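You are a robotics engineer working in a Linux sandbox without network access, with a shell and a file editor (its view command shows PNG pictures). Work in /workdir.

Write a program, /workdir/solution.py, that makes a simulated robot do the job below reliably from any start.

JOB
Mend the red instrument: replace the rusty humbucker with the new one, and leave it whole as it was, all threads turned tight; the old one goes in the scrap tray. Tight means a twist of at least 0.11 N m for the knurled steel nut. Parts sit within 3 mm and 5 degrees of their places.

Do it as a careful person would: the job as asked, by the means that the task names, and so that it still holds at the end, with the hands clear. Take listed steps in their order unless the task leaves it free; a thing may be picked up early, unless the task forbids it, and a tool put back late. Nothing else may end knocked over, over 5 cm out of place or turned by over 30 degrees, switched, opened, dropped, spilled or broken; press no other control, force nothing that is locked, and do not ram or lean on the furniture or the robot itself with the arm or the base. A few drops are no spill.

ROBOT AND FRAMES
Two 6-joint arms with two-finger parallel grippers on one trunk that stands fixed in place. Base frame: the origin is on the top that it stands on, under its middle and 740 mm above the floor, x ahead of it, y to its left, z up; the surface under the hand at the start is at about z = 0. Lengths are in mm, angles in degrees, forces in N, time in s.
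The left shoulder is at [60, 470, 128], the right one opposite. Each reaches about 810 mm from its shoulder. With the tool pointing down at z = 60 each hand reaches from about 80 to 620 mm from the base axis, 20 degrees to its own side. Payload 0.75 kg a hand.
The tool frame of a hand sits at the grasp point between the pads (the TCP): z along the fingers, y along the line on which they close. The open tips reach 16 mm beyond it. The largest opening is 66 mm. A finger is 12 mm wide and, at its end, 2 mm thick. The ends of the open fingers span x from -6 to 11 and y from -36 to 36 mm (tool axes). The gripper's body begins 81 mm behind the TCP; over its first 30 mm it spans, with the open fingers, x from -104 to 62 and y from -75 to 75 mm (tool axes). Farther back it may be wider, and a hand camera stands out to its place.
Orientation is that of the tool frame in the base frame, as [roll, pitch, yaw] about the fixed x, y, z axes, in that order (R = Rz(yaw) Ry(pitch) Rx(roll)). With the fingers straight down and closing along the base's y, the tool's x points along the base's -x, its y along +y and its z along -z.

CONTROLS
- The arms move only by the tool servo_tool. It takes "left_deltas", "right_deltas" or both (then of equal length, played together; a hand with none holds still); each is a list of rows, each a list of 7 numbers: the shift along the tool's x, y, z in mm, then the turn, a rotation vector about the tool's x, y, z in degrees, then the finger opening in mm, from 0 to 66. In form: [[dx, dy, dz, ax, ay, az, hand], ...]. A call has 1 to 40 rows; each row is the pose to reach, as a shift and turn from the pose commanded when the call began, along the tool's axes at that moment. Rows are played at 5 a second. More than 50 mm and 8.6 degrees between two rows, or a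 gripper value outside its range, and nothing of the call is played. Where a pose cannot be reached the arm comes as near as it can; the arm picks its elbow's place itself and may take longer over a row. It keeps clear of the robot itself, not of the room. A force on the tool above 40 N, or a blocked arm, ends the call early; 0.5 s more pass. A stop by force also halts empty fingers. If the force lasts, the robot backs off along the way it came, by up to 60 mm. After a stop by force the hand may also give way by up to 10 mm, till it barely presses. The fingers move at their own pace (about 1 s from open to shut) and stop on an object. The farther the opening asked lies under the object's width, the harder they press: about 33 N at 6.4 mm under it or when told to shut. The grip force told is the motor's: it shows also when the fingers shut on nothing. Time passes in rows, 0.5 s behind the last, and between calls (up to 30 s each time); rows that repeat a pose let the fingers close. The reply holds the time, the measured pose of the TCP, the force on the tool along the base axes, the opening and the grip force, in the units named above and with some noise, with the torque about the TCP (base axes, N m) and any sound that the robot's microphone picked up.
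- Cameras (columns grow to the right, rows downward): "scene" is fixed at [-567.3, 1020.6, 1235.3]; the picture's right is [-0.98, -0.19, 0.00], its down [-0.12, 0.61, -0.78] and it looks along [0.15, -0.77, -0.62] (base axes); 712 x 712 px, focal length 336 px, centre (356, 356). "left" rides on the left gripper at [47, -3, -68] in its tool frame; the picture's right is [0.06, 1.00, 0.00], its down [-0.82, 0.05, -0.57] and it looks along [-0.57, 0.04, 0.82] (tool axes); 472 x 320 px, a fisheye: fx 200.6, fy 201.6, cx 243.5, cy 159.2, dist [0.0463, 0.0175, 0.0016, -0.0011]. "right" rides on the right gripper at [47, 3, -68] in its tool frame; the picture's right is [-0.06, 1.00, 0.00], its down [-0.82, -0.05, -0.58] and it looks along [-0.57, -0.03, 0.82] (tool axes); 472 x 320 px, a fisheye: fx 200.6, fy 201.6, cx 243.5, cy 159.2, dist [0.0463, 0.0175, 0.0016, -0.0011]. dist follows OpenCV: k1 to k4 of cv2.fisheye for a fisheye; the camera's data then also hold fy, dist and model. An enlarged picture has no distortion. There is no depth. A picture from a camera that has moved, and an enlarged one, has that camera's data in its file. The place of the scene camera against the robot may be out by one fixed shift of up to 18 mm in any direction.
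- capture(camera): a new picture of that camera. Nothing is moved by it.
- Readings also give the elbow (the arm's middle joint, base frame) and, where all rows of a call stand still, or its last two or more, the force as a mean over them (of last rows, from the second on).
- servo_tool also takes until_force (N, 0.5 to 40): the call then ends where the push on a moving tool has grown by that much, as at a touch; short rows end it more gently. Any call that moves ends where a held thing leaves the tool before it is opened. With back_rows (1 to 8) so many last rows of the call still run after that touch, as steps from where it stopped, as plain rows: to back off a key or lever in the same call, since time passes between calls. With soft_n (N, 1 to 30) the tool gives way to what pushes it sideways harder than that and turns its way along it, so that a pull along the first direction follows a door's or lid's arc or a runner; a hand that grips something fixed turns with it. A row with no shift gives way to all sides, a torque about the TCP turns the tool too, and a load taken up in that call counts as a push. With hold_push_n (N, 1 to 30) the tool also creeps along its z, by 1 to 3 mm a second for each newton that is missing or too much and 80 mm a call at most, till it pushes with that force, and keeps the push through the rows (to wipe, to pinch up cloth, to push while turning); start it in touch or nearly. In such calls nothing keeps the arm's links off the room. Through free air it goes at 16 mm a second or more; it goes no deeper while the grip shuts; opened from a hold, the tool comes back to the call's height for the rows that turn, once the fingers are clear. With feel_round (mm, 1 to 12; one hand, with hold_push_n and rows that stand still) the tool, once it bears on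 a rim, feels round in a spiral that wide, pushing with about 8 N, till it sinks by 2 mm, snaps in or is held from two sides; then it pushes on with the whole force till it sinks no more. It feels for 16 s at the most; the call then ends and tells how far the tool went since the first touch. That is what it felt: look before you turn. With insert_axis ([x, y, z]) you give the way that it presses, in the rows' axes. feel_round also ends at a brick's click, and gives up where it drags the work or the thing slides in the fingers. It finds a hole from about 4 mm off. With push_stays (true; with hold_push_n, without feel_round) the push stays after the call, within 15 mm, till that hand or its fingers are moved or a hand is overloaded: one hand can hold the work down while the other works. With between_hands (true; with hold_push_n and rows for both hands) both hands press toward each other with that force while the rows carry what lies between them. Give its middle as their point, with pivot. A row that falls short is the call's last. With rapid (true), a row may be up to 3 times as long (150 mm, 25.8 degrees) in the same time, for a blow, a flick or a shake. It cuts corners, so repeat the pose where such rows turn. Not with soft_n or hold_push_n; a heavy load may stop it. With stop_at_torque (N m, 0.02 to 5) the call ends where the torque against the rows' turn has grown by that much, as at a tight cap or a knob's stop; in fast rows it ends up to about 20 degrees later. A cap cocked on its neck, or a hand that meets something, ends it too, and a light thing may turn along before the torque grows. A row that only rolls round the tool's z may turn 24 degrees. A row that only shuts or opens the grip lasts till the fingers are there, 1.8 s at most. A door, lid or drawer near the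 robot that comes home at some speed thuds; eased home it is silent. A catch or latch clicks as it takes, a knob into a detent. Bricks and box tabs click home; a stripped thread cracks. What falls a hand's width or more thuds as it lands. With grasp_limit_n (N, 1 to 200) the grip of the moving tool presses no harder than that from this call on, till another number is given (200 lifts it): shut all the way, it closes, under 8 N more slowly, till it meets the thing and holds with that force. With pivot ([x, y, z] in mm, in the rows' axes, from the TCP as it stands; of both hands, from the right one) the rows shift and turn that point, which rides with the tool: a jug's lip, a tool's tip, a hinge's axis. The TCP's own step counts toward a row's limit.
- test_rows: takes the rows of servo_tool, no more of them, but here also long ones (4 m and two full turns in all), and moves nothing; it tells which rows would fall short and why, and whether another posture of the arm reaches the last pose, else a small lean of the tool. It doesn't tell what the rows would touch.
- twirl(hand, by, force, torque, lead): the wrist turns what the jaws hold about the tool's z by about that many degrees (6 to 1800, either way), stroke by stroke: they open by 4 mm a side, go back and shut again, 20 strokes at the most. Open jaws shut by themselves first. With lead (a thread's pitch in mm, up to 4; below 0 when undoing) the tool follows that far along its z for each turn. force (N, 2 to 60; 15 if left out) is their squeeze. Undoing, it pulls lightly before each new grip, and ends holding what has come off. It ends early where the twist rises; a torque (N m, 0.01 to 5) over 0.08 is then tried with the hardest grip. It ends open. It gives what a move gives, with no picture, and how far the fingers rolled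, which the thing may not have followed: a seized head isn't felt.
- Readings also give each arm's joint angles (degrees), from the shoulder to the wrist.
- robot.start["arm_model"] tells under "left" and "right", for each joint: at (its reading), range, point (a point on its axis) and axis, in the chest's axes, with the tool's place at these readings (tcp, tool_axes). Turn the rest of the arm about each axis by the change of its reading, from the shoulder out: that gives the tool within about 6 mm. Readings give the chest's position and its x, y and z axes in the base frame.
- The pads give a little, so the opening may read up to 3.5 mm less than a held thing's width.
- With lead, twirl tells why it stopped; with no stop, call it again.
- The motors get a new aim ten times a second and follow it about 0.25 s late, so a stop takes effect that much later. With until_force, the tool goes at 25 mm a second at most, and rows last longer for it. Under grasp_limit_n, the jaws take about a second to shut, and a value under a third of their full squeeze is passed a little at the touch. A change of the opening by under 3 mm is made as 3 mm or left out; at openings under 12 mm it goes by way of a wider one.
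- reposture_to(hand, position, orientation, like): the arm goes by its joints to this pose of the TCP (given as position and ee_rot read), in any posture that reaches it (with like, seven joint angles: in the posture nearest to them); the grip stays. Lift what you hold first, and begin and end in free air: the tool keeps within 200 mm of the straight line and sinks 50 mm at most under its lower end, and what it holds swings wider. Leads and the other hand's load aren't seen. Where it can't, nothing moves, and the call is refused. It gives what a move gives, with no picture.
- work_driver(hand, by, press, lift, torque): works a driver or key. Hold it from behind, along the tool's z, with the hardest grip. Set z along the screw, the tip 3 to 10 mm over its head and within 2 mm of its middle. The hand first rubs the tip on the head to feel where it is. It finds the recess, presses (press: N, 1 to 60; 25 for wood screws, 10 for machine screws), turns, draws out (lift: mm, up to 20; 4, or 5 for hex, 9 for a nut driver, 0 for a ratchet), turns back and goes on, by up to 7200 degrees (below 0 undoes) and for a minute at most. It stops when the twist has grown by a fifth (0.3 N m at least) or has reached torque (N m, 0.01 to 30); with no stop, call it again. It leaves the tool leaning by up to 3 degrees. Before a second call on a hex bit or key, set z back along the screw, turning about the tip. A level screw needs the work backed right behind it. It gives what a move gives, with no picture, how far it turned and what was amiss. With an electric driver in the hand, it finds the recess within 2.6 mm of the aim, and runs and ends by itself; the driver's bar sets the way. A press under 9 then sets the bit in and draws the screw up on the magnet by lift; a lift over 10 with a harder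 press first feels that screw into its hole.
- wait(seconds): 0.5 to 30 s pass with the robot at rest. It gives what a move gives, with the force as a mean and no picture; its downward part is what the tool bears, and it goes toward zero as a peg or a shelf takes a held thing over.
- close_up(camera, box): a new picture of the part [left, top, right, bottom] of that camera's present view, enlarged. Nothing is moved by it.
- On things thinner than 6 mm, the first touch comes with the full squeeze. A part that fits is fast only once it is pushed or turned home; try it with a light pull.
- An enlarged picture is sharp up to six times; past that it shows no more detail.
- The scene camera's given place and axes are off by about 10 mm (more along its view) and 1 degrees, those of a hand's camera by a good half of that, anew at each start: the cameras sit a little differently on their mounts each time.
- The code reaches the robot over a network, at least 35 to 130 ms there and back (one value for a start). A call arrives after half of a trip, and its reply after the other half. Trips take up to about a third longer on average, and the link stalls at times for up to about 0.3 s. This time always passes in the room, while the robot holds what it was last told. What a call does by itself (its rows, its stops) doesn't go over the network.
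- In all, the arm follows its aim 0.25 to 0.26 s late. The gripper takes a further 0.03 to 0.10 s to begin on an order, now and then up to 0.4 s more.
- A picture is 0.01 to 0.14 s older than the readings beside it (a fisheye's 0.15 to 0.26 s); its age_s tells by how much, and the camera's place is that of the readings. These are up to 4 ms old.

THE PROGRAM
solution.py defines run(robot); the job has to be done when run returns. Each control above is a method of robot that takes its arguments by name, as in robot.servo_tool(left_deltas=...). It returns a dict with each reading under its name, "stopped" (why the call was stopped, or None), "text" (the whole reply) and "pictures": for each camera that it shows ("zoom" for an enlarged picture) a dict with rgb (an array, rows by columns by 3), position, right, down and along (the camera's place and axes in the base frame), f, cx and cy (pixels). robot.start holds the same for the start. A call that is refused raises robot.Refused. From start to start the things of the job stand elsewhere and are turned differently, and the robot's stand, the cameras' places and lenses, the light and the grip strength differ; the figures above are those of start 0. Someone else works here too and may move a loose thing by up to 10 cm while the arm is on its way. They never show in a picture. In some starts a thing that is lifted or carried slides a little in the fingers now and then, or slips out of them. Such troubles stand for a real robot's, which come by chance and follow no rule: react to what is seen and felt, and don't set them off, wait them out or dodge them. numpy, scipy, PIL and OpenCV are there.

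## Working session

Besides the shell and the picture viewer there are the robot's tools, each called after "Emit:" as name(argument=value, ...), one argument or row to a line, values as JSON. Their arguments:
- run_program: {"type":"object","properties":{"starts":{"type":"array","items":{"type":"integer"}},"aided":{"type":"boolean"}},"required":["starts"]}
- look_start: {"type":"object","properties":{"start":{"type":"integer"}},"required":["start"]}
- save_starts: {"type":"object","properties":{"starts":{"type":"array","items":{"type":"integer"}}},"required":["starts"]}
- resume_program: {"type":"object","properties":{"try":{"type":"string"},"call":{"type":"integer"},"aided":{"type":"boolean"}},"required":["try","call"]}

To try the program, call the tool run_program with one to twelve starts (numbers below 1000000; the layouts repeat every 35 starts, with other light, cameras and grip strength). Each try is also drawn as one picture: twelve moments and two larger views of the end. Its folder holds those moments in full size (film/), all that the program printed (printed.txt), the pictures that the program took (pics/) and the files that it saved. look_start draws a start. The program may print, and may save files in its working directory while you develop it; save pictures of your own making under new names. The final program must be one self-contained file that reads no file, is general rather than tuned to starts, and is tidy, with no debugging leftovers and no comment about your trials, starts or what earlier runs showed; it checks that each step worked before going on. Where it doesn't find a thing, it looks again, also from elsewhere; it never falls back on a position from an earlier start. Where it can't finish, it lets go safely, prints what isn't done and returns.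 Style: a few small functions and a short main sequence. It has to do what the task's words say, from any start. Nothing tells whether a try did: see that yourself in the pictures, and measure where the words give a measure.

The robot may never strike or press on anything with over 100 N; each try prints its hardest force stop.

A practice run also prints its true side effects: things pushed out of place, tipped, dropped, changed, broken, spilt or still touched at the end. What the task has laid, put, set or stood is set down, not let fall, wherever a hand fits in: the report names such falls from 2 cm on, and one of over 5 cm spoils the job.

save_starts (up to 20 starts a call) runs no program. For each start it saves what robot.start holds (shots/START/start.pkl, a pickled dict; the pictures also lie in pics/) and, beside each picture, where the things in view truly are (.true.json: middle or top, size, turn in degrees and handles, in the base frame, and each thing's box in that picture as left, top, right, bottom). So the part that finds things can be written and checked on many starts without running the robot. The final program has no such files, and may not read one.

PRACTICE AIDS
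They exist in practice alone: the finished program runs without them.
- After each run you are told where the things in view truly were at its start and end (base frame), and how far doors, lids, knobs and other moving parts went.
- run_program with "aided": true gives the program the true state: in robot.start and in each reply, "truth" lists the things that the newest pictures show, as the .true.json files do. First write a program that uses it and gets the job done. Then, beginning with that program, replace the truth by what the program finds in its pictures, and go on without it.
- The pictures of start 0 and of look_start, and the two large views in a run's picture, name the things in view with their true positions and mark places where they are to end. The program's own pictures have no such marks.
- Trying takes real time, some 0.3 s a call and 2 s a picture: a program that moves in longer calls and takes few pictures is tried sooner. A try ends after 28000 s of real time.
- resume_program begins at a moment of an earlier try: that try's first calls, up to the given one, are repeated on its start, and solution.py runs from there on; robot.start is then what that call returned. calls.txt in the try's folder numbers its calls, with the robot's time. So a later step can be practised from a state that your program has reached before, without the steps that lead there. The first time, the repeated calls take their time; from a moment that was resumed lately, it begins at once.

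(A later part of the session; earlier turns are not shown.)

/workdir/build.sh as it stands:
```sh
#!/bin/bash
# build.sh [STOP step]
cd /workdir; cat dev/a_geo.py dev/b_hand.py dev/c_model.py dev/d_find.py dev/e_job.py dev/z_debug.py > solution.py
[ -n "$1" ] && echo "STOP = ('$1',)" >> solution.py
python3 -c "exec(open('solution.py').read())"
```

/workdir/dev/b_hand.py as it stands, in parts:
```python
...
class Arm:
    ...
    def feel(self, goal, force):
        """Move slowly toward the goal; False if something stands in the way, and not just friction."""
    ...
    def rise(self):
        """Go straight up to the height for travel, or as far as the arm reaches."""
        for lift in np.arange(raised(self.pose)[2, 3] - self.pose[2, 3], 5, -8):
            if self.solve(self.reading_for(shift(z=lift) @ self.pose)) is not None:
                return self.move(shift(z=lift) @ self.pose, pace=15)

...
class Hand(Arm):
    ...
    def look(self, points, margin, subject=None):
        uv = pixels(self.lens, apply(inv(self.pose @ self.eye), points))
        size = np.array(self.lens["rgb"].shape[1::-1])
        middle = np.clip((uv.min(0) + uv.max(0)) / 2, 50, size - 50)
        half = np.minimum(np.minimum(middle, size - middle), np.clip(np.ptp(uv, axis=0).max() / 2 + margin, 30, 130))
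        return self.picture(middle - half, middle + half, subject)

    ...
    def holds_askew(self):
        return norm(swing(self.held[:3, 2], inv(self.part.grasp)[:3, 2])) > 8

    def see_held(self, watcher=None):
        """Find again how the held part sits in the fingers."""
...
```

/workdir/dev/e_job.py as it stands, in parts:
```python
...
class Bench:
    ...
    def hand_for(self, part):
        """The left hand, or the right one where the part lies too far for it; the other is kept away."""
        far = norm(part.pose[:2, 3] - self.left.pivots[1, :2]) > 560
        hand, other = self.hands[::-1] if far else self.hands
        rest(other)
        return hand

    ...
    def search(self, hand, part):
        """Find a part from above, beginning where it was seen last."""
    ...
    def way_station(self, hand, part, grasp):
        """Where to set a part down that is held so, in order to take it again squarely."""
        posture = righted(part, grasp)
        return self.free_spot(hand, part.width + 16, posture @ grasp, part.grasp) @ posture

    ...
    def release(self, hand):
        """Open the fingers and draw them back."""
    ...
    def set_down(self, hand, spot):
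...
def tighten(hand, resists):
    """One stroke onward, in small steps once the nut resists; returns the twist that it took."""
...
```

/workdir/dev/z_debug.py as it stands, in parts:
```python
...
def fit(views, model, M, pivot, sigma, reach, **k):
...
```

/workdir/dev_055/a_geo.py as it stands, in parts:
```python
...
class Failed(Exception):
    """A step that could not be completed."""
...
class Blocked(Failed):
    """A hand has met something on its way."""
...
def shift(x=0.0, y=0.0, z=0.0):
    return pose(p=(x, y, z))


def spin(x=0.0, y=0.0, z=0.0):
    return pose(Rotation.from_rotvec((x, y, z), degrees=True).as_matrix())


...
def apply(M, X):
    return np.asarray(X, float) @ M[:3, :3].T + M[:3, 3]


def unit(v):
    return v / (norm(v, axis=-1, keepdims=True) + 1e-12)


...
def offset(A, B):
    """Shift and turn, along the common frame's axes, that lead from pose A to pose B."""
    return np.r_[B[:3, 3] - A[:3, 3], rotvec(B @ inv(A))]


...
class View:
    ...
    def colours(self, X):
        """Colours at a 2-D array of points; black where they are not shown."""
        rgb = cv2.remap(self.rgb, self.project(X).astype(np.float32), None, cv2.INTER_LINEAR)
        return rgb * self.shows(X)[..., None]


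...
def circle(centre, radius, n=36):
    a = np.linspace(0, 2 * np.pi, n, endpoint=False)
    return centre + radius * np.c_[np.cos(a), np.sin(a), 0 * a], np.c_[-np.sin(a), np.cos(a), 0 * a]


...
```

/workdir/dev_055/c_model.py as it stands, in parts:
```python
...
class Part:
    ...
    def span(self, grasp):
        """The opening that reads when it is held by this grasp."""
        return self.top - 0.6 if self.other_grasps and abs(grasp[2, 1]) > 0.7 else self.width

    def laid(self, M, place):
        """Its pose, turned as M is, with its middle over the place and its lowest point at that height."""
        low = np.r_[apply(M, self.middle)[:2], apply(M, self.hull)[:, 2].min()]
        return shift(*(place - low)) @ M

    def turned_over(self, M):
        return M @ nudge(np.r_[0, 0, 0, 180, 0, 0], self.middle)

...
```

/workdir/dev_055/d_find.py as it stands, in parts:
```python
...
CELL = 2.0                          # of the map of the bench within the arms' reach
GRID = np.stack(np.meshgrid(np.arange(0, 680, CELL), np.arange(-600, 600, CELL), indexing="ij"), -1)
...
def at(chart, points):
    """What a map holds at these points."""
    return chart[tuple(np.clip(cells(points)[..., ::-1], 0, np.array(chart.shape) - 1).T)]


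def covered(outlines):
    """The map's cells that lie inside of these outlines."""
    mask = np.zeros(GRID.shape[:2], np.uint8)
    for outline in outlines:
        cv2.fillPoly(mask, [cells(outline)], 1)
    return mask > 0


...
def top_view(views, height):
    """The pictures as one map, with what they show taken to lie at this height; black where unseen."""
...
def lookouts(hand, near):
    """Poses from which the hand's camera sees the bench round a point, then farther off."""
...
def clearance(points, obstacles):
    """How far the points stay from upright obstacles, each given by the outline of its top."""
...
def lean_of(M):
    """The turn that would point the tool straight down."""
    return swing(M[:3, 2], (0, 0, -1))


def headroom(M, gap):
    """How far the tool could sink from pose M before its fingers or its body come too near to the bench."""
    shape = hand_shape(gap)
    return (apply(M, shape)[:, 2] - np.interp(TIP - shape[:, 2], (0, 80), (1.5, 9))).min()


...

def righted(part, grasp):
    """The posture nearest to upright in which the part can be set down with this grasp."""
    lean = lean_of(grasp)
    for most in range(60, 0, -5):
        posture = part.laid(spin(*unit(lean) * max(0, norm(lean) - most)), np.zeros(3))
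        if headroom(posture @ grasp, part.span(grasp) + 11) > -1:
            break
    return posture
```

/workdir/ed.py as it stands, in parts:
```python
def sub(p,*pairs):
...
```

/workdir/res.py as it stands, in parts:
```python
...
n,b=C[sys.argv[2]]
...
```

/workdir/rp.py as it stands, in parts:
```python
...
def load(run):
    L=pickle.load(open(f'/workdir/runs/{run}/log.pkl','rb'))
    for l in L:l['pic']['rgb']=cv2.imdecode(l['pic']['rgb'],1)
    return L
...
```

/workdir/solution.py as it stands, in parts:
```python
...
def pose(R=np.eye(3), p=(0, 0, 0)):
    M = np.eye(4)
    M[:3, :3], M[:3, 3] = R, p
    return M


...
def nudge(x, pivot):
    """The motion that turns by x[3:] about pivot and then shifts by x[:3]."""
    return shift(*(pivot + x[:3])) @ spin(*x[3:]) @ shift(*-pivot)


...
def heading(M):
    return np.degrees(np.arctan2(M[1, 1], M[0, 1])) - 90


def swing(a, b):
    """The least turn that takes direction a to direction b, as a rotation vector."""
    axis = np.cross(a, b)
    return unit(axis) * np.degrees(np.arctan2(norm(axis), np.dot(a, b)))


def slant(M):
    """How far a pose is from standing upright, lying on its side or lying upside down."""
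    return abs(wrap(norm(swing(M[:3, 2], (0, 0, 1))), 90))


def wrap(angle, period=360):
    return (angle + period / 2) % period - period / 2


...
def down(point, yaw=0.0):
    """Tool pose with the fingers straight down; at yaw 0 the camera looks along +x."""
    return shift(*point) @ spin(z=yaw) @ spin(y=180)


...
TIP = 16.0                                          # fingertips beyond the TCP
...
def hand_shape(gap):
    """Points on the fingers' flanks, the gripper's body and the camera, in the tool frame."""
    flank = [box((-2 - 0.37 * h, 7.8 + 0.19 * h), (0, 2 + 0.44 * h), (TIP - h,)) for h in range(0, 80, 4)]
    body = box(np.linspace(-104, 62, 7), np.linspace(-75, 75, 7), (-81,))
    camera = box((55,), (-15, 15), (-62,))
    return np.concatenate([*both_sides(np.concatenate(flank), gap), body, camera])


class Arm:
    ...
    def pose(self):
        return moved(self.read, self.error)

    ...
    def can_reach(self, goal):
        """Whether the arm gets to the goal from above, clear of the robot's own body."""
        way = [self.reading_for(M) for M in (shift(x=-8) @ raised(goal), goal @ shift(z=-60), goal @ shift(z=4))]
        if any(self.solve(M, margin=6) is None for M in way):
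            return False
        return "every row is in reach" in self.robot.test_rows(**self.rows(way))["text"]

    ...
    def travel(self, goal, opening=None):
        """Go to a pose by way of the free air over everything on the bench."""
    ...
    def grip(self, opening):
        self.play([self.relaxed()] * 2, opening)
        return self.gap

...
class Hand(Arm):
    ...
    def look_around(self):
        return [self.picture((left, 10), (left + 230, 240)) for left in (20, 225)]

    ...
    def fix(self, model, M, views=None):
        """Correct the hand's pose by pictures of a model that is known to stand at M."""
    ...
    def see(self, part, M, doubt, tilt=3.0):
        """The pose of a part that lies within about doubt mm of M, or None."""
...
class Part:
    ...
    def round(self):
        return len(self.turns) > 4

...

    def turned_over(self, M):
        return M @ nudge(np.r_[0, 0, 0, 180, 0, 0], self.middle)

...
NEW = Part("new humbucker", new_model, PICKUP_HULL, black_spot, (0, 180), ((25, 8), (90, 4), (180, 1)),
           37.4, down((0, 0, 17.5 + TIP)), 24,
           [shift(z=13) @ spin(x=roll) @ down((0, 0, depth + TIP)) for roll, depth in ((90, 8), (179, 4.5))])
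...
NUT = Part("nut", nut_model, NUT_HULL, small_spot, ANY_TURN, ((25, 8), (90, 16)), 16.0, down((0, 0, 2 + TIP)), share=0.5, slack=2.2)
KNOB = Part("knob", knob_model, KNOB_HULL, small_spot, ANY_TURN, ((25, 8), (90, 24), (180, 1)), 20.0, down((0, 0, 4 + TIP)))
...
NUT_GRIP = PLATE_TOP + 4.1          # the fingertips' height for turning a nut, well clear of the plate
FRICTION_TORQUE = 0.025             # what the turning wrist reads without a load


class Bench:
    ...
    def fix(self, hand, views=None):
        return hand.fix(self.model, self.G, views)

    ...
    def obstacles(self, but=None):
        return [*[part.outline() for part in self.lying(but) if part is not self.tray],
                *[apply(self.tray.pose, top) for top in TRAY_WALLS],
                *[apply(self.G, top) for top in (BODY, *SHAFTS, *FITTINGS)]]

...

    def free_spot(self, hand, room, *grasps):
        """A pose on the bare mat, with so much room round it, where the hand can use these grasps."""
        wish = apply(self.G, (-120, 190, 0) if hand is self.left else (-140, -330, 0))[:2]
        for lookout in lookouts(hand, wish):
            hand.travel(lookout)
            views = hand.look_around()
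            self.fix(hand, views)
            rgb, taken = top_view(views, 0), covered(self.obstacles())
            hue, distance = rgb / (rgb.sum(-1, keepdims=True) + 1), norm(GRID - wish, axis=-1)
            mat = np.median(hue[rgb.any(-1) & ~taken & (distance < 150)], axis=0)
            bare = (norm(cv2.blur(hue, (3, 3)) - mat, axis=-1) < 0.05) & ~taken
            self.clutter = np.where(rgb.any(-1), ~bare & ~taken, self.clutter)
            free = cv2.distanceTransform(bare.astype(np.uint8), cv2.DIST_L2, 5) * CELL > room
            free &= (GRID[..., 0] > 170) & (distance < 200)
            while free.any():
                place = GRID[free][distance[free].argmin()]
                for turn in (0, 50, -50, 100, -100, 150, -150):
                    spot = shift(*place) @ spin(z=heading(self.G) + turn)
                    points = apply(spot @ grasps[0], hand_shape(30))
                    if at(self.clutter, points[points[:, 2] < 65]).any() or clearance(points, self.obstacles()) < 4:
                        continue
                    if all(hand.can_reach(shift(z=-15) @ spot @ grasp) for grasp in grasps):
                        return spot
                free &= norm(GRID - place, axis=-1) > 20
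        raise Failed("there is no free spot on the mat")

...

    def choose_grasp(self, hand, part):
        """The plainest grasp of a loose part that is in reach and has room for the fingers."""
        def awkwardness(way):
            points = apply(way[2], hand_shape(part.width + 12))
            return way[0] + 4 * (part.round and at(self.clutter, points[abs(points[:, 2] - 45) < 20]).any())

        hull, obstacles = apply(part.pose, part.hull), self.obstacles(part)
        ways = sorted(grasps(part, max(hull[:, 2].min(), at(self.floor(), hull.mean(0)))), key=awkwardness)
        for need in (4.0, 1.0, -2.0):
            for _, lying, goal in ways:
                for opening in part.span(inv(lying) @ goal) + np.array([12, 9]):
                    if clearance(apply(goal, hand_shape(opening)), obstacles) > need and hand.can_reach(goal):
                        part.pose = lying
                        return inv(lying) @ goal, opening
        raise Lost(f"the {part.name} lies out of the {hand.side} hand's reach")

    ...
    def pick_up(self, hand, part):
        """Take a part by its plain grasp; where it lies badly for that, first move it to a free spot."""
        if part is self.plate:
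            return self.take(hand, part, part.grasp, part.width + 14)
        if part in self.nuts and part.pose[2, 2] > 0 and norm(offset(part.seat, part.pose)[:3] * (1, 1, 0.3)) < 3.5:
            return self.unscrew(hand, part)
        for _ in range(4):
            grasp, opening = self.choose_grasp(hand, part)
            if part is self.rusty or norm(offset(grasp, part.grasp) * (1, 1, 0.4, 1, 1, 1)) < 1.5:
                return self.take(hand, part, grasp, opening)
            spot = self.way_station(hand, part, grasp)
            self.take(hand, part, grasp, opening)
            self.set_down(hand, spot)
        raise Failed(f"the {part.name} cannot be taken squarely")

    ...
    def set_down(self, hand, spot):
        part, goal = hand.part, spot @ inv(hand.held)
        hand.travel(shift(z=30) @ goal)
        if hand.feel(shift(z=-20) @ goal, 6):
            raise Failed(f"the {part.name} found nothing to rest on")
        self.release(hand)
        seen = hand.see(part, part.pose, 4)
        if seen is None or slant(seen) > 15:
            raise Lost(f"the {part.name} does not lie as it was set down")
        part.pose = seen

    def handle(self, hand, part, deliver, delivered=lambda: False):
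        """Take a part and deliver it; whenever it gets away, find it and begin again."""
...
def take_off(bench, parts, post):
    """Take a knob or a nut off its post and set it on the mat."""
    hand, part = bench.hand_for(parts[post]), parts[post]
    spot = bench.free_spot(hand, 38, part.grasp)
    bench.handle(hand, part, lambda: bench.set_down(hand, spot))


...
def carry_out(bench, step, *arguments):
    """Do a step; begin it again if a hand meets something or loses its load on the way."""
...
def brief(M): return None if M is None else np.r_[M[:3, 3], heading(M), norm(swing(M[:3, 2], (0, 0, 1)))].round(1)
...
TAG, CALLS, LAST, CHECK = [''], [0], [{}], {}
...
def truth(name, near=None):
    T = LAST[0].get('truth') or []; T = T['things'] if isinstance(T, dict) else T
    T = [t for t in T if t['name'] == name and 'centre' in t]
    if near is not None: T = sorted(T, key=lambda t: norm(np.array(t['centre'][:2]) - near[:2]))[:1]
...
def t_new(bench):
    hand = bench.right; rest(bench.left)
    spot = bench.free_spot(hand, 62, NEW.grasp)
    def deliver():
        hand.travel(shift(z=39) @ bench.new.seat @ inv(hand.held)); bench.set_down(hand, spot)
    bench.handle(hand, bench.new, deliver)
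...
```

```bash
cd /workdir && python3 - <<'E'
from ed import sub
sub('e_job',
(('def notice_bore(hand):','def tighten(hand, resists):'),'''def notice_bore(hand):
    """Tell the ends of a held knob apart: the rim of its bore is sharp, the reflections in its dome are blurred."""
    knob, M = hand.part, hand.pose @ hand.part.turned_over(hand.held @ shift(z=-3))
    if unit(apply(inv(hand.held), hand.eye[:3, 3]) - knob.middle)[2] < 0.45:
        return
    view = hand.look(apply(M, knob.hull), 20, knob)
    M = knob.fit(view, M, (3,) * 6, 25).pose
    rings = view.colours(np.array([apply(M, circle(0, radius)[0]) for radius in np.arange(2.2, 4.8, 0.1)])).mean(-1)
    steps = abs(rings[2:] - rings[:-2])
    if np.median(steps.max(0) / (np.median(steps, 0) + 2)) > 3:
        hand.held = inv(hand.pose) @ M
        raise Blocked("the knob is upside down")


'''),
('''        notice_bore(hand)
        bench.insert''','''        bench.insert'''),
('''        if part is not self.plate:
            hand.see_held()
''','''        if part is not self.plate:
            hand.see_held()
        if part in self.knobs:
            notice_bore(hand)
'''),
('''        if hand.feel(shift(z=-20) @ goal, 6):
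            raise Failed(f"the {part.name} found nothing to rest on")
''','''        if hand.feel(shift(z=-20) @ goal, 6) or offset(goal, hand.pose)[2] > 15:
            self.barred |= norm(GRID - spot[:2, 3], axis=-1) < 40
            raise Blocked(f"the {part.name} cannot be set down there")
'''),
('''        self.clutter = covered([])                  # where unknown things stand on the mat
''','''        self.clutter = covered([])                  # where unknown things stand on the mat
        self.barred = covered([])                   # where setting a part down has failed
'''),
('''            free &= (GRID[..., 0] > 170) & (distance < 200)
''','''            free &= (GRID[..., 0] > 170) & (distance < 200) & ~self.barred
'''))
sub('b_hand',('np.linspace(-75, 75, 7), (-81,))','np.linspace(-75, 75, 7), (-81, -111, -141))'))
sub('d_find',
('(abs(slide) + abs(pitch)) / 12','(abs(slide) + abs(pitch + 7)) / 12'),
('''    """The posture nearest to upright in which the part can be set down with this grasp."""
    lean = lean_of(grasp)
    for most in range(60, 0, -5):
        posture = part.laid(spin(*unit(lean) * max(0, norm(lean) - most)), np.zeros(3))
        if headroom(posture @ grasp, part.span(grasp) + 11) > -1:
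''','''    """The posture nearest to upright in which this grasp can set the part down, away from where it tips."""
    lean = lean_of(grasp)
    for tilt in (*range(0, 40, 5), *range(90, 110, 5), 180, norm(lean)):
        posture = part.laid(spin(*unit(lean) * tilt), np.zeros(3))
        if abs(norm(lean) - tilt) < 60 and headroom(posture @ grasp, part.span(grasp) + 11) > -1:
'''))
E
grep -n "def notice_bore" -A16 dev/e_job.py; cat ed.py; cat res.py
```

```text
335:def notice_bore(hand):
336-    """Tell the ends of a held knob apart: the rim of its bore is sharp, the reflections in its dome are blurred."""
337-    knob, M = hand.part, hand.pose @ hand.part.turned_over(hand.held @ shift(z=-3))
338-    if unit(apply(inv(hand.held), hand.eye[:3, 3]) - knob.middle)[2] < 0.45:
339-        return
340-    view = hand.look(apply(M, knob.hull), 20, knob)
341-    M = knob.fit(view, M, (3,) * 6, 25).pose
342-    rings = view.colours(np.array([apply(M, circle(0, radius)[0]) for radius in np.arange(2.2, 4.8, 0.1)])).mean(-1)
343-    steps = abs(rings[2:] - rings[:-2])
344-    if np.median(steps.max(0) / (np.median(steps, 0) + 2)) > 3:
345-        hand.held = inv(hand.pose) @ M
346-        raise Blocked("the knob is upside down")
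347-
348-
349-def tighten(hand, resists):
350-    """One stroke onward, in small steps once the nut resists; returns the twist that it took."""
351-    twists, taken = [0.0], 0.0
def sub(p,*pairs):
    p='/workdir/dev/'+p+'.py';s=open(p).read()
    for a,b in pairs:
        if isinstance(a,tuple):
            i=s.index(a[0]);j=s.index(a[1],i);s=s[:i]+b+s[j:]
        else:
            assert a in s,a
            s=s.replace(a,b)
    open(p,'w').write(s)
"""res.py RUN STEP : append resume state to solution.py, print the call number"""
import sys,pickle,base64
C=pickle.load(open(f'/workdir/runs/{sys.argv[1]}/check.pkl','rb'))
if len(sys.argv)<3: print({k:v[0] for k,v in C.items()}); sys.exit()
n,b=C[sys.argv[2]]
open('/workdir/solution.py','a').write(f'\nRESUME = {(sys.argv[2],n,base64.b64encode(b).decode())!r}\n')
print('resume',sys.argv[1],'call',n)
```

```bash
cd /workdir && python3 - <<'E'
from ed import sub
sub('e_job',
(('''                if attempt and hand.part is not part:''','''                if hand.part is not part:
                    self.pick_up'''),'''                if hand.part is part:
                    hand.rise()
                    if part not in (self.plate, self.rusty) and hand.holds_askew():
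                        self.set_down(hand, self.way_station(hand, part, inv(hand.held)))
                elif attempt:
                    self.release(hand)
                    self.search(hand, part)
                    if delivered():
                        return
                    if part.round and self.hand_for(part) is not hand:
                        break
'''))
sub('z_debug',("            todo = steps()[[s","            job.barred = getattr(job, 'barred', covered([]))\n            todo = steps()[[s"))
E
./build.sh && python3 res.py 057_start134 knob1; cat drops.sh
```

```text
resume 057_start134 call 1108
#!/bin/bash
# drops.sh P : build with self-made drops in every step (dev only)
cd /workdir; ./build.sh $2
cat >> solution.py <<F
P_ = $1
DROPS = dict(pull0=(P_,15,280,0), pull1=(P_,15,280,0), undo0=(P_,10,280,0), undo1=(P_,10,280,0), undo2=(P_,10,280,0), lift=(P_,10,200,0), scrap=(P_,10,280,0),
             new=(P_,10,380,0), refit=(P_,10,250,0), nut0=(P_,10,330,0), nut1=(P_,10,330,0), nut2=(P_,10,330,0), knob0=(P_,10,330,0), knob1=(P_,10,330,0))
F
```

Emit:
resume_program(
  try="057_start134",
  call=1108,
)

```text
start 134: the program ran to its end; ended at 1601 s after 125 calls; force stops 0; side effects: none; picture: runs/060_start134/film.png
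truly, at the start (base frame, mm): new humbucker middle [157.0, -212.0, 14.0], turned -102.0 degrees; scratch plate middle [349.0, 17.0, 58.0], turned -90.0 degrees; knurled steel nut middle [277.0, 65.0, 56.0], turned -90.0 degrees; knurled steel nut middle [270.0, 15.0, 56.0], turned -90.0 degrees; knurled steel nut middle [266.0, -33.0, 56.0], turned -90.0 degrees; dome knob middle [277.0, 65.0, 71.0], turned -90.0 degrees; dome knob middle [270.0, 15.0, 71.0], turned -90.0 degrees; rusty humbucker middle [366.0, -13.0, 50.0], turned -90.0 degrees; scrap tray top [371.0, -356.0, 4.0], turned -75.0 degrees; scrap tray middle [371.0, -356.0, 15.0], turned -75.0 degrees; bass tuner middle [202.0, 325.0, 28.0], turned -92.0 degrees; leaflet middle [611.0, -205.0, 133.0], turned -86.0 degrees
truly, at the end (base frame, mm): new humbucker middle [366.0, -13.0, 50.0], turned -90.0 degrees; scratch plate middle [350.0, 16.0, 58.0], turned -90.0 degrees; knurled steel nut middle [277.0, 65.0, 56.0], turned -140.0 degrees; knurled steel nut middle [270.0, 15.0, 56.0], turned -99.0 degrees; knurled steel nut middle [266.0, -33.0, 56.0], turned -93.0 degrees; dome knob middle [277.0, 65.0, 71.0], turned -90.0 degrees; dome knob middle [270.0, 15.0, 71.0], turned 12.0 degrees; rusty humbucker middle [359.0, -363.0, 18.0], turned -165.0 degrees; scrap tray top [371.0, -356.0, 4.0], turned -75.0 degrees; scrap tray middle [371.0, -356.0, 15.0], turned -75.0 degrees; bass tuner middle [202.0, 325.0, 28.0], turned -92.0 degrees; bass tuner middle [204.0, 440.0, 28.0], turned -88.0 degrees; leaflet middle [611.0, -205.0, 133.0], turned -86.0 degrees; bass neck middle [415.0, 566.0, 13.0], turned -90.0 degrees; bass tuner middle [201.0, 555.0, 28.0], turned -94.0 degrees; folded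 teal t-shirt middle [324.0, -648.0, 31.0], turned -89.0 degrees
```

```bash
cd /workdir && cat > tdrop.py <<'E'

def t_drop(bench, kind, k, n, seed):
    rng = np.random.default_rng(seed)
    part = getattr(bench, kind)[k]; hand = bench.hand_for(part)
    name = {"nuts": "knurled steel nut", "knobs": "dome knob"}[kind]
    def held():
        hand.rise()
        if hand.holds_askew(): raise Blocked('askew')
        hand.see_held()
        print('HELD at call', CALLS[0], truth(name, hand.pose[:3, 3]))
    for i in range(n):
        carry_out(bench, lambda b: b.handle(b.hand_for(part), part, held))
        place = down((rng.uniform(190, 260), rng.uniform(170, 230), rng.uniform(80, 130)), rng.uniform(-60, 60)) @ spin(y=rng.uniform(-30, 30))
        hand.travel(place)
        try: hand.grip(40)
        except Lost: pass
        part.pose = hand.pose @ hand.held; hand.part = None
        hand.robot.wait(seconds=1); hand.grip(66)
        bench.search(hand, part)
        print('DROPPED at call', CALLS[0])
    carry_out(bench, lambda b: b.handle(b.hand_for(part), part, held))
_steps = steps
def steps():
    return [(s[0], t_drop, *TD[1:]) if s[0] == TD[0] else s for s in _steps()]
E
./build.sh clear && python3 res.py 057_start134 knob1 && cat tdrop.py >> solution.py && echo "TD = ('knob1','knobs',1,9,1)" >> solution.py
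```

```text
resume 057_start134 call 1108
```

Emit:
resume_program(
  try="057_start134",
  call=1108,
  aided=true,
)

```text
start 134: the program ran to its end; ended at 1677 s after 278 calls; force stops 0; side effects: none; picture: runs/061_start134/film.png
truly, at the start (base frame, mm): new humbucker middle [157.0, -212.0, 14.0], turned -102.0 degrees; scratch plate middle [349.0, 17.0, 58.0], turned -90.0 degrees; knurled steel nut middle [277.0, 65.0, 56.0], turned -90.0 degrees; knurled steel nut middle [270.0, 15.0, 56.0], turned -90.0 degrees; knurled steel nut middle [266.0, -33.0, 56.0], turned -90.0 degrees; dome knob middle [277.0, 65.0, 71.0], turned -90.0 degrees; dome knob middle [270.0, 15.0, 71.0], turned -90.0 degrees; rusty humbucker middle [366.0, -13.0, 50.0], turned -90.0 degrees; scrap tray top [371.0, -356.0, 4.0], turned -75.0 degrees; scrap tray middle [371.0, -356.0, 15.0], turned -75.0 degrees; bass tuner middle [202.0, 325.0, 28.0], turned -92.0 degrees; leaflet middle [611.0, -205.0, 133.0], turned -86.0 degrees
truly, at the end (base frame, mm): new humbucker middle [366.0, -13.0, 50.0], turned -90.0 degrees; scratch plate middle [350.0, 16.0, 58.0], turned -90.0 degrees; knurled steel nut middle [277.0, 65.0, 56.0], turned -140.0 degrees; knurled steel nut middle [270.0, 15.0, 56.0], turned -99.0 degrees; knurled steel nut middle [266.0, -33.0, 56.0], turned -93.0 degrees; dome knob middle [277.0, 65.0, 71.0], turned -90.0 degrees; dome knob middle [151.0, 39.0, 10.0], turned 33.0 degrees; rusty humbucker middle [359.0, -363.0, 18.0], turned -165.0 degrees; scrap tray top [371.0, -356.0, 4.0], turned -75.0 degrees; scrap tray middle [371.0, -356.0, 15.0], turned -75.0 degrees; bass tuner middle [202.0, 325.0, 28.0], turned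 -92.0 degrees; bass tuner middle [204.0, 440.0, 28.0], turned -88.0 degrees; bass neck middle [415.0, 566.0, 13.0], turned -90.0 degrees; leaflet middle [611.0, -205.0, 133.0], turned -86.0 degrees; bass tuner middle [201.0, 555.0, 28.0], turned -94.0 degrees; folded teal t-shirt middle [324.0, -648.0, 31.0], turned -89.0 degrees
```

```bash
cd /workdir && grep 'HELD\|DROPPED\|^Trying\|^Beginning\|> search\|choose_grasp\|FAILED\|FINISHED\|free_spot' runs/061_start134/printed.txt | sed 's/  */ /g' | cut -c1-220
```

```text
 > choose_grasp [200. 178.6 0.3 0.6 0.7] [ 0. 0. 0. 0. -0. 0.] 32.0
Trying again: the knob is not where it was
 > search knob [122. 121.3 -0.4 0.4 0.4] mid [122. 121. 8.] true [([119.0, 116.0, 9.0], -107.0, 0, [0.0, 18.0])]
 > choose_grasp [ 122. 121.3 -0.4 -119.6 0.4] [ -3.36 -0. -0.44 -0. -15. -0. ] 32.0
 > free_spot [248. 182. 0. 0.6 0. ]
 > choose_grasp [248.5 182.1 0.6 0.7 1.1] [ 0. -0. 0. 0. 0. -0.] 32.0
HELD at call 1179 [([247.0, 178.0, 124.0], 13.0, 1, [115.0, 133.0])]
 > search knob [178.6 213.8 11.4 17.5 90. ] mid [187. 216. 11.] true [([188.0, 213.0, 10.0], 104.0, 89, [-3.0, 23.0])]
DROPPED at call 1191
 > choose_grasp [178.6 213.8 11.4 17.5 90. ] [-12.56 -0. -9.64 0. -75. 0. ] 32.0
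 > free_spot [186. 60. 0. -99.4 0. ]
Trying again: the knob slipped out of the fingers
 > search knob [148.4 48.3 18. -34. 85.5] mid [153. 41. 19.] true [([151.0, 39.0, 10.0], 33.0, 89, [0.0, 21.0])]
 > choose_grasp [148.4 48.3 18. -55.8 85.5] [-12.56 0. -9.64 0. -75. 0. ] 32.0
FAILED knob1 there is no free spot on the mat || 0.85 times; it has an f, cx and cy of its own ['run', 'carry_out', 't_drop', 'carry_out', '<lambda>', 'handle', 'pick_up', 'way_station', 'g', 'free_spot']
```

```bash
cd /workdir && grep -n -B14 -A3 'slipped' runs/061_start134/printed.txt | cut -c1-220;  python3 - <<'E'
import pickle, numpy as np
M=pickle.load(open('runs/061_start134/moves.pkl','rb'))
np.set_printoptions(precision=1,suppress=True)
for m in M[-22:]:
    print(m['by'], m['aim'][:3,3], m['read'][:3,3], m['read'][:3,2], m['read'][:3,0], m['F'], m['T'], m['text'][:300])
E
```

```text
111- > fix True [-2.6   0.68  0.42 -1.05 -2.13  2.63]
112- > free_spot [186.   60.    0.  -99.4   0. ]
113-  l travel [205.  216.1 135.4] miss [ 0.4 -0.4  0.7] [-0.3 -0.1 -0.1] gap 31.9 c1205 
114-  l travel [205.  216.1  81.7] miss [-0.3  0.2 -0.9] [-0.1  0.1  0. ] gap 31.9 c1206 
115-   fit knob_model #[26] share 0.77 ev 4.2 d [ 0.07 -2.27  3.92] [-0.05 -0.63 -0.19]
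116-  l travel [194.4 213.7  49.1] miss [-0.9 -0.9 -0.3] [ 0.  -0.  -0.3] gap 31.9 c1208 
117-   fit knob_model #[27] share 0.75 ev 4.3 d [ 0.15  1.7  -3.72] [-1.82  1.17  0.11]
118-  l feel [189.1 215.8  24.1] miss [-0.6  0.5  0. ] [-0.1  0.2 -0.1] gap 31.9 c1210 
119-  l grip at [189.6 215.3  24. ] j6 58.0 F [0.6, 1.3, 1.6] Tz 0.05 gap 19.9 c1211 
120-  l take [189.6 215.3  54. ] miss [-0.1  0.5 -0.4] [ 0.  -0.1  0.1] gap 19.9 c1212 
121-   fit knob_model #[28] share 0.73 ev 4.0 d [-0.18  0.27 -0.06] [ 3.38 -1.37  0.02]
122- > see_held True [ 7.31  0.16 -4.93 -1.63 72.92 -2.51]
123- > notice_bore 
124-  l rise [189.8 215.  135.4] miss [ 0.1 -0.2 -0.3] [ 0.  0. -0.] gap 19.9 c1214 
125:Trying again: the knob slipped out of the fingers
126-  l grip at [189.4 214.8 135.9] j6 -56.9 F [0.2, -1.3, -0.2] Tz -0.04 gap 10.9 c1217 
127-  l travel [189.4 214.8 135.9] miss [0. 0. 0.] [-0.  0.  0.] gap 66.0 c1218 
128- > fix False [-2.6   0.68  0.42 -1.05 -2.13  2.63]
tune [252.4  77.3 204.3] [249.7  79.8 198.1] [-0.  0. -1.] [-1.  0.  0.] [-2.8, 6.0, -1.9] [0.1, 0.1, 0.02] 
tune [217.6  90.6 220.4] [219.2  87.1 208.1] [-0.1  0.  -1. ] [-1.   0.   0.1] [3.0, -7.4, 1.7] [-0.12, -0.13, -0.02] 
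tune [252.4  77.3 204.3] [249.5  79.9 197.5] [-0.  0. -1.] [-1.  0.  0.] [-3.8, 5.7, -2.3] [0.13, 0.14, 0.01] 
move [254.1  77.4 207.2] [252.7  77.8 197.7] [-0.  0. -1.] [-1.  0.  0.] [1.0, -0.6, -0.2] [0.15, 0.11, -0.01] 
move [248.2 316.  207.3] [250.3 314.7 203.1] [-0.2 -0.  -1. ] [-1.   0.1  0.2] [3.8, -3.9, 1.8] [-0.05, -0.19, 0.02] 
tune [216.6 316.6 213. ] [218.8 316.4 209.2] [-0.2 -0.  -1. ] [-1.   0.1  0.2] [3.2, -2.0, 1.9] [-0.06, -0.19, -0.02] 
tune [250.5 314.5 208.2] [247.7 316.4 203.7] [-0.2 -0.  -1. ] [-1.   0.1  0.2] [-3.4, 2.7, -2.7] [0.06, 0.17, 0.0] 
tune [216.6 316.6 213. ] [218.8 317.  210.2] [-0.2 -0.  -1. ] [-1.   0.1  0.2] [3.9, -2.4, 1.5] [-0.08, -0.16, -0.03] 
tune [250.5 314.5 208.2] [247.4 316.  204.1] [-0.2 -0.  -1. ] [-1.   0.   0.2] [-3.6, 2.6, -2.7] [0.07, 0.19, -0.02] 
move [253.8 311.2 202.8] [250.3 313.7 198.5] [-0.2  0.  -1. ] [-1.   0.1  0.2] [-4.3, 2.0, -2.6] [0.12, 0.15, 0.01] 
move [249.2  74.6 204.3] [249.5  77.1 198.8] [-0.6  0.  -0.8] [-0.8  0.   0.6] [-5.6, 7.1, -2.8] [-0.08, -0.12, 0.03] 
tune [215.   86.  230.1] [218.4  82.2 216.2] [-0.6  0.1 -0.8] [-0.8  0.1  0.6] [5.9, -8.1, 1.4] [-0.07, -0.13, 0.07] 
tune [249.3  76.4 205.1] [247.9  78.5 198.2] [-0.6  0.  -0.8] [-0.8  0.   0.6] [-3.2, 6.9, -1.9] [0.1, 0.11, -0.06] 
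tune [215.   86.  230.1] [219.7  84.5 215.3] [-0.6  0.1 -0.8] [-0.8  0.1  0.6] [5.0, -8.1, 1.2] [-0.11, -0.17, 0.07] 
tune [249.3  76.4 205.1] [246.4  78.  199. ] [-0.6  0.  -0.8] [-0.8  0.   0.6] [-4.5, 6.5, -1.9] [0.09, 0.13, -0.08] 
move [250.3  75.1 212.3] [249.   76.6 202. ] [-0.6  0.  -0.8] [-0.8  0.   0.6] [-2.7, 4.4, -2.6] [0.15, 0.02, -0.05] 
move [343.  315.7 213.9] [341.4 315.5 209.4] [ 0.4 -0.1 -0.9] [-0.9  0.  -0.4] [4.3, -3.0, 2.2] [0.06, 0.17, 0.05] 
tune [308.5 314.2 214.8] [309.7 313.4 209.9] [ 0.3 -0.1 -0.9] [-0.9  0.  -0.3] [4.3, -3.3, 0.6] [-0.08, -0.14, -0.04] 
tune [341.2 314.8 217.1] [336.8 315.3 209.2] [ 0.4 -0.1 -0.9] [-0.9  0.  -0.4] [-2.6, 2.6, -1.7] [0.07, 0.18, 0.03] 
tune [308.5 314.2 214.8] [310.7 313.8 211.1] [ 0.3 -0.1 -0.9] [-0.9 -0.  -0.3] [4.4, -2.3, 1.0] [-0.07, -0.14, 0.0] 
tune [341.2 314.8 217.1] [336.5 316.1 210. ] [ 0.4 -0.1 -0.9] [-0.9  0.  -0.4] [-3.6, 2.4, -2.1] [0.05, 0.17, 0.04] 
move [349.9 312.7 209.2] [345.3 314.5 202.1] [ 0.4 -0.1 -0.9] [-0.9  0.  -0.4] [-3.9, 1.4, -1.4] [0.06, 0.16, 0.06] 
```

```bash
cd /workdir && cp -r dev dev_061 && python3 - <<'E'
from ed import sub
sub('e_job',
(('    def free_spot(self','    def choose_grasp('),'''    def suits(self, hand, goal):
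        """Whether the hand has room at this pose over the mat, and reaches a little beyond it."""
        points = apply(goal, hand_shape(30))
        return (not at(self.clutter, points[points[:, 2] < 65]).any() and clearance(points, self.obstacles()) > 4
                and hand.can_reach(shift(z=-15) @ goal))

    def free_spot(self, hand, part, grasp):
        """A pose on the bare mat where a part that is held so can be set down, and then taken again."""
        wish = apply(self.G, (-120, 190, 0) if hand is self.left else (-140, -330, 0))[:2]
        for lookout in lookouts(hand, wish):
            hand.travel(lookout)
            views = hand.look_around()
            self.fix(hand, views)
            rgb, taken = top_view(views, 0), covered(self.obstacles())
            hue, distance = rgb / (rgb.sum(-1, keepdims=True) + 1), norm(GRID - wish, axis=-1)
            mat = np.median(hue[rgb.any(-1) & ~taken & (distance < 150)], axis=0)
            bare = (norm(cv2.blur(hue, (3, 3)) - mat, axis=-1) < 0.05) & ~taken
            self.clutter = np.where(rgb.any(-1), ~bare & ~taken, self.clutter)
            free = cv2.distanceTransform(bare.astype(np.uint8), cv2.DIST_L2, 5) * CELL > max(part.width + 16, 38)
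            free &= (GRID[..., 0] > 170) & (distance < 200) & ~self.barred
            places = []
            while free.any():
                places.append(GRID[free][distance[free].argmin()])
                free &= norm(GRID - places[-1], axis=-1) > 20
            for (posture, onward), place, turn in product(righted(part, grasp), places, TURNS):
                spot = shift(*place) @ spin(z=heading(self.G) + turn)
                if self.suits(hand, spot @ posture @ grasp) and self.suits(hand, spot @ onward):
                    return spot @ posture
        raise Failed("there is no free spot on the mat")

'''),
('spot = self.way_station(hand, part, grasp)','spot = self.free_spot(hand, part, grasp)'),
('self.way_station(hand, part, inv(hand.held))','self.free_spot(hand, part, inv(hand.held))'),
('bench.free_spot(hand, 38, part.grasp)','bench.free_spot(hand, part, part.grasp)'),
('''        seen = hand.see(part, part.pose, 4)
''','''        seen = hand.see(part, part.settled(part.pose), 4 + slant(part.pose) / 6)
'''),
('''FRICTION_TORQUE = 0.025             # what the turning wrist reads without a load
''','''FRICTION_TORQUE = 0.025             # what the turning wrist reads without a load
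TURNS = (0, 50, -50, 100, -100, 150, -150)          # the headings in which a part may be set down
'''))
sub('c_model',('''    def turned_over(self, M):''','''    def settled(self, M):
        """Its pose once it has tipped from M onto the nearest face."""
        tilt = swing(M[:3, 2], (0, 0, 1))
        place = np.r_[apply(M, self.middle)[:2], apply(M, self.hull)[:, 2].min()]
        return self.laid(spin(*unit(tilt) * wrap(norm(tilt), 90)) @ M, place)

    def turned_over(self, M):'''))
s=open('dev/d_find.py').read()
s=s[:s.index('def righted(')]+'''def righted(part, grasp):
    """The postures in which this grasp can set a part down so that it does not tip back, the most upright first;
    each with the tool's pose for taking it on from there."""
    lean, ways = lean_of(grasp), []
    for tilt, back in ((0, 5), (20, 5), (35, 5), (90, 40), (105, 5), (180, 40)):
        if -back < norm(lean) - tilt < 58:
            posture = part.laid(spin(*unit(lean) * tilt), np.zeros(3))
            onward = nudge(np.r_[0, 0, 0, unit(lean) * 35 * (tilt > 45)], part.middle) @ part.grasp
            ways.append((headroom(posture @ grasp, part.span(grasp) + 11), posture, onward))
    need = min(-1, max(way[0] for way in ways))
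    return [way[1:] for way in ways if way[0] >= need]
'''
open('dev/d_find.py','w').write(s)
sub('z_debug',('bench.free_spot(hand, 62, NEW.grasp)','bench.free_spot(hand, bench.new, NEW.grasp)'))
E
./build.sh && python3 - <<'E'
exec(open('/workdir/solution.py').read())
for part in (KNOB, NUT, NEW):
  for p in (0,15,-30,45,-45,60,-60,75,-75,90,-90,120,-120,135,-135,150,-150,179):
    pinch=np.array([0,0,TIP-3])
    g=part.grasp@nudge(np.r_[0,0,0,0,p,0],pinch)
    if part is KNOB: g=shift(z=9)@spin(y=p)@down((0,0,11 if abs(p)>50 else 11))
    if part is NUT: g=shift(z=4)@spin(y=p)@down((0,0,TIP-2))
    if part is NEW and abs(p)>50: continue
    W=righted(part,g); print(part.name,p,[(round(norm(swing(a[:3,2],(0,0,1)))),round(headroom(b,30))) for a,b in W], brief(part.settled(W[0][0])))
E
```

```text
knob 0 [(0, 2)] [0. 0. 0. 0. 0.]
knob 15 [(0, 2)] [0. 0. 0. 0. 0.]
knob -30 [(0, 2), (20, 2)] [0. 0. 0. 0. 0.]
knob 45 [(20, 2), (35, 2)] [0. 0. 0. 0. 0.]
knob -45 [(20, 2), (35, 2)] [-0.  0.  0.  0.  0.]
knob 60 [(20, 2), (35, 2), (90, -1)] [0. 0. 0. 0. 0.]
knob -60 [(20, 2), (35, 2), (90, 2)] [-0.  0.  0.  0.  0.]
knob 75 [(35, 2), (90, -1)] [0. 0. 0. 0. 0.]
knob -75 [(20, 2), (35, 2), (90, 2)] [-0.  0.  0.  0.  0.]
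knob 90 [(90, -1)] [ 8.8  0.  10.4  0.  90. ]
knob -90 [(35, 2), (90, 2)] [-0.  0.  0.  0.  0.]
knob 120 [(90, -1), (105, -1)] [ 8.8  0.  10.4  0.  90. ]
knob -120 [(90, 2), (105, 2)] [-8.8  0.  10.4  0.  90. ]
knob 135 [(105, -1)] [ 8.8  0.  10.4  0.  90. ]
knob -135 [(90, 2), (105, 2)] [-8.8  0.  10.4  0.  90. ]
knob 150 [(4, -1)] [  0.6   0.   17.9   0.  176.3]
knob -150 [(105, 2), (4, 2)] [-8.8  0.  10.4  0.  90. ]
knob 179 [(3, -1)] [  0.5   0.   17.8   0.  176.9]
nut 0 [(0, 0)] [0. 0. 0. 0. 0.]
nut 15 [(0, 0)] [0. 0. 0. 0. 0.]
nut -30 [(20, 0)] [-0.  0.  0.  0.  0.]
nut 45 [(20, 0), (35, 0)] [0. 0. 0. 0. 0.]
nut -45 [(20, 0), (35, 0)] [-0.  0.  0.  0.  0.]
nut 60 [(20, 0), (35, 0), (90, -4)] [0. 0. 0. 0. 0.]
nut -60 [(35, 0), (90, 0)] [-0.  0.  0.  0.  0.]
nut 75 [(35, 0), (90, -4)] [0. 0. 0. 0. 0.]
nut -75 [(35, 0), (90, 0)] [-0.  0.  0.  0.  0.]
nut 90 [(90, -4)] [ 4.   0.   8.6  0.  90. ]
nut -90 [(90, 0)] [-4.   0.   8.6  0.  90. ]
nut 120 [(90, -4), (105, -4)] [ 4.   0.   8.6  0.  90. ]
nut -120 [(90, 0), (105, 0)] [-4.   0.   8.6  0.  90. ]
nut 135 [(105, -4)] [ 4.   0.   8.6  0.  90. ]
nut -135 [(90, 0), (105, 0)] [-4.   0.   8.6  0.  90. ]
nut 150 [(4, -4)] [  0.3   0.    8.5   0.  176.3]
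nut -150 [(105, 0), (4, 0)] [-4.   0.   8.6  0.  90. ]
nut 179 [(3, -4)] [  0.2   0.    8.4   0.  176.9]
new humbucker 0 [(0, 16)] [0. 0. 0. 0. 0.]
new humbucker 15 [(0, 16)] [0. 0. 0. 0. 0.]
new humbucker -30 [(0, 16), (20, 16)] [0. 0. 0. 0. 0.]
new humbucker 45 [(0, 16), (20, 16), (35, 16)] [0. 0. 0. 0. 0.]
new humbucker -45 [(0, 16), (20, 16), (35, 16)] [0. 0. 0. 0. 0.]
```

```bash
cd /workdir && python3 - <<'E'
from ed import sub
sub('a_geo',('''    return unit(axis) * np.degrees(np.arctan2(norm(axis), np.dot(a, b)))''','''    return unit(axis + 1e-6 * np.cross(a, (1, 0, 0))) * np.degrees(np.arctan2(norm(axis), np.dot(a, b)))'''))
E
./build.sh clear && python3 res.py 057_start133 knob1 && cat tdrop.py >> solution.py && echo "TD = ('knob1','knobs',1,9,1)" >> solution.py
```

```text
resume 057_start133 call 1243
```

Emit:
resume_program(
  try="057_start133",
  call=1243,
  aided=true,
)

```text
start 133: the program ran to its end; ended at 1915 s after 635 calls; force stops 0; side effects: none; picture: runs/062_start133/film.png
truly, at the start (base frame, mm): new humbucker middle [94.0, -134.0, 14.0], turned 3.0 degrees; scratch plate middle [349.0, 17.0, 58.0], turned -90.0 degrees; knurled steel nut middle [277.0, 65.0, 56.0], turned -90.0 degrees; knurled steel nut middle [270.0, 15.0, 56.0], turned -90.0 degrees; knurled steel nut middle [266.0, -33.0, 56.0], turned -90.0 degrees; dome knob middle [277.0, 65.0, 71.0], turned -90.0 degrees; dome knob middle [270.0, 15.0, 71.0], turned -90.0 degrees; rusty humbucker middle [366.0, -13.0, 50.0], turned -90.0 degrees; scrap tray top [297.0, -423.0, 4.0], turned -90.0 degrees; scrap tray middle [297.0, -423.0, 15.0], turned -90.0 degrees; leaflet middle [627.0, -78.0, 133.0], turned -91.0 degrees; bass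 tuner middle [202.0, 325.0, 28.0], turned -92.0 degrees
truly, at the end (base frame, mm): new humbucker middle [365.0, -13.0, 50.0], turned -90.0 degrees; scratch plate middle [349.0, 17.0, 58.0], turned -90.0 degrees; knurled steel nut middle [277.0, 65.0, 56.0], turned -94.0 degrees; knurled steel nut middle [270.0, 15.0, 56.0], turned -55.0 degrees; knurled steel nut middle [266.0, -33.0, 56.0], turned -79.0 degrees; dome knob middle [277.0, 65.0, 71.0], turned -94.0 degrees; dome knob middle [185.0, 198.0, 9.0], turned -178.0 degrees; rusty humbucker middle [281.0, -427.0, 18.0], turned 179.0 degrees; scrap tray top [297.0, -423.0, 4.0], turned -90.0 degrees; bass tuner middle [202.0, 325.0, 28.0], turned -92.0 degrees; scrap tray middle [297.0, -423.0, 15.0], turned -90.0 degrees; bass tuner middle [204.0, 440.0, 28.0], turned -88.0 degrees; leaflet middle [627.0, -78.0, 133.0], turned -91.0 degrees; bass tuner middle [201.0, 555.0, 28.0], turned -94.0 degrees; folded teal t-shirt middle [324.0, -648.0, 31.0], turned -89.0 degrees; folded teal t-shirt middle [327.0, -644.0, 10.0], turned -91.0 degrees
```

```bash
cd /workdir && cat > dl.sh <<'E'
#!/bin/bash
grep 'HELD\|DROPPED\|^Trying\|^Beginning\|> search\|choose_grasp\|FAILED\|FINISHED\|free_spot' runs/$1/printed.txt | sed 's/  */ /g; s/\.0\b//g; s/ mid \[[^]]*\]//' | cut -c1-${2:-150}
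E
chmod +x dl.sh; ./dl.sh 062_start133 200
```

```text
 > choose_grasp [229.4 134.4 1.1 0.3 1.3] [ 0. 0. -0. 0. -0. 0.] 29
HELD at call 1257 [([229, 134, 125], -90, 0, [116, 134])]
 > search knob [147.6 220.3 10.5 24. 89.2] true [([154, 220, 10], -66, 90, [-4, 24])]
DROPPED at call 1278
 > choose_grasp [147.6 220.3 10.5 24.5 89.2] [-12.56 -0. -9.64 0. -75. 0. ] 32
 > free_spot [198.5 63. 3.5 -99.5 20. ]
 > choose_grasp [201.4 72.5 9.7 14.5 1.2] [-0. -0. 0. 0. -0. -0.] 32
Trying again: the knob is upside down
 > free_spot [172. 20. 17.7 79.1 180. ]
 > choose_grasp [171.5 17.7 13.1 79. 178.1] [ -6.5 0. -24.26 -0. -150. 0. ] 32
 > free_spot [182. 202. 17.7 -99.5 180. ]
 > choose_grasp [184.3 198.2 13.2 -8.7 179.7] [ -3.36 0. -25.56 -0. -165. -0. ] 32
 > free_spot [174. 248. 17.7 -99.5 180. ]
 > choose_grasp [174.9 249.3 13. -70.1 178.6] [ -6.5 0. -24.26 -0. -150. -0. ] 32
 > free_spot [ 198. 60. 17.7 -259.5 180. ]
 > choose_grasp [ 195.8 57.5 13.2 -260. 176.9] [ -6.5 0. -24.26 0. -150. 0. ] 32
 > free_spot [182. 202. 17.7 -99.5 180. ]
FAILED knob1 the knob cannot be taken squarely || 6.09 times; it has an f, cx and cy of its own ['run', 'carry_out', 't_drop', 'carry_out', '<lambda>', 'handle', 'pick_up']
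```

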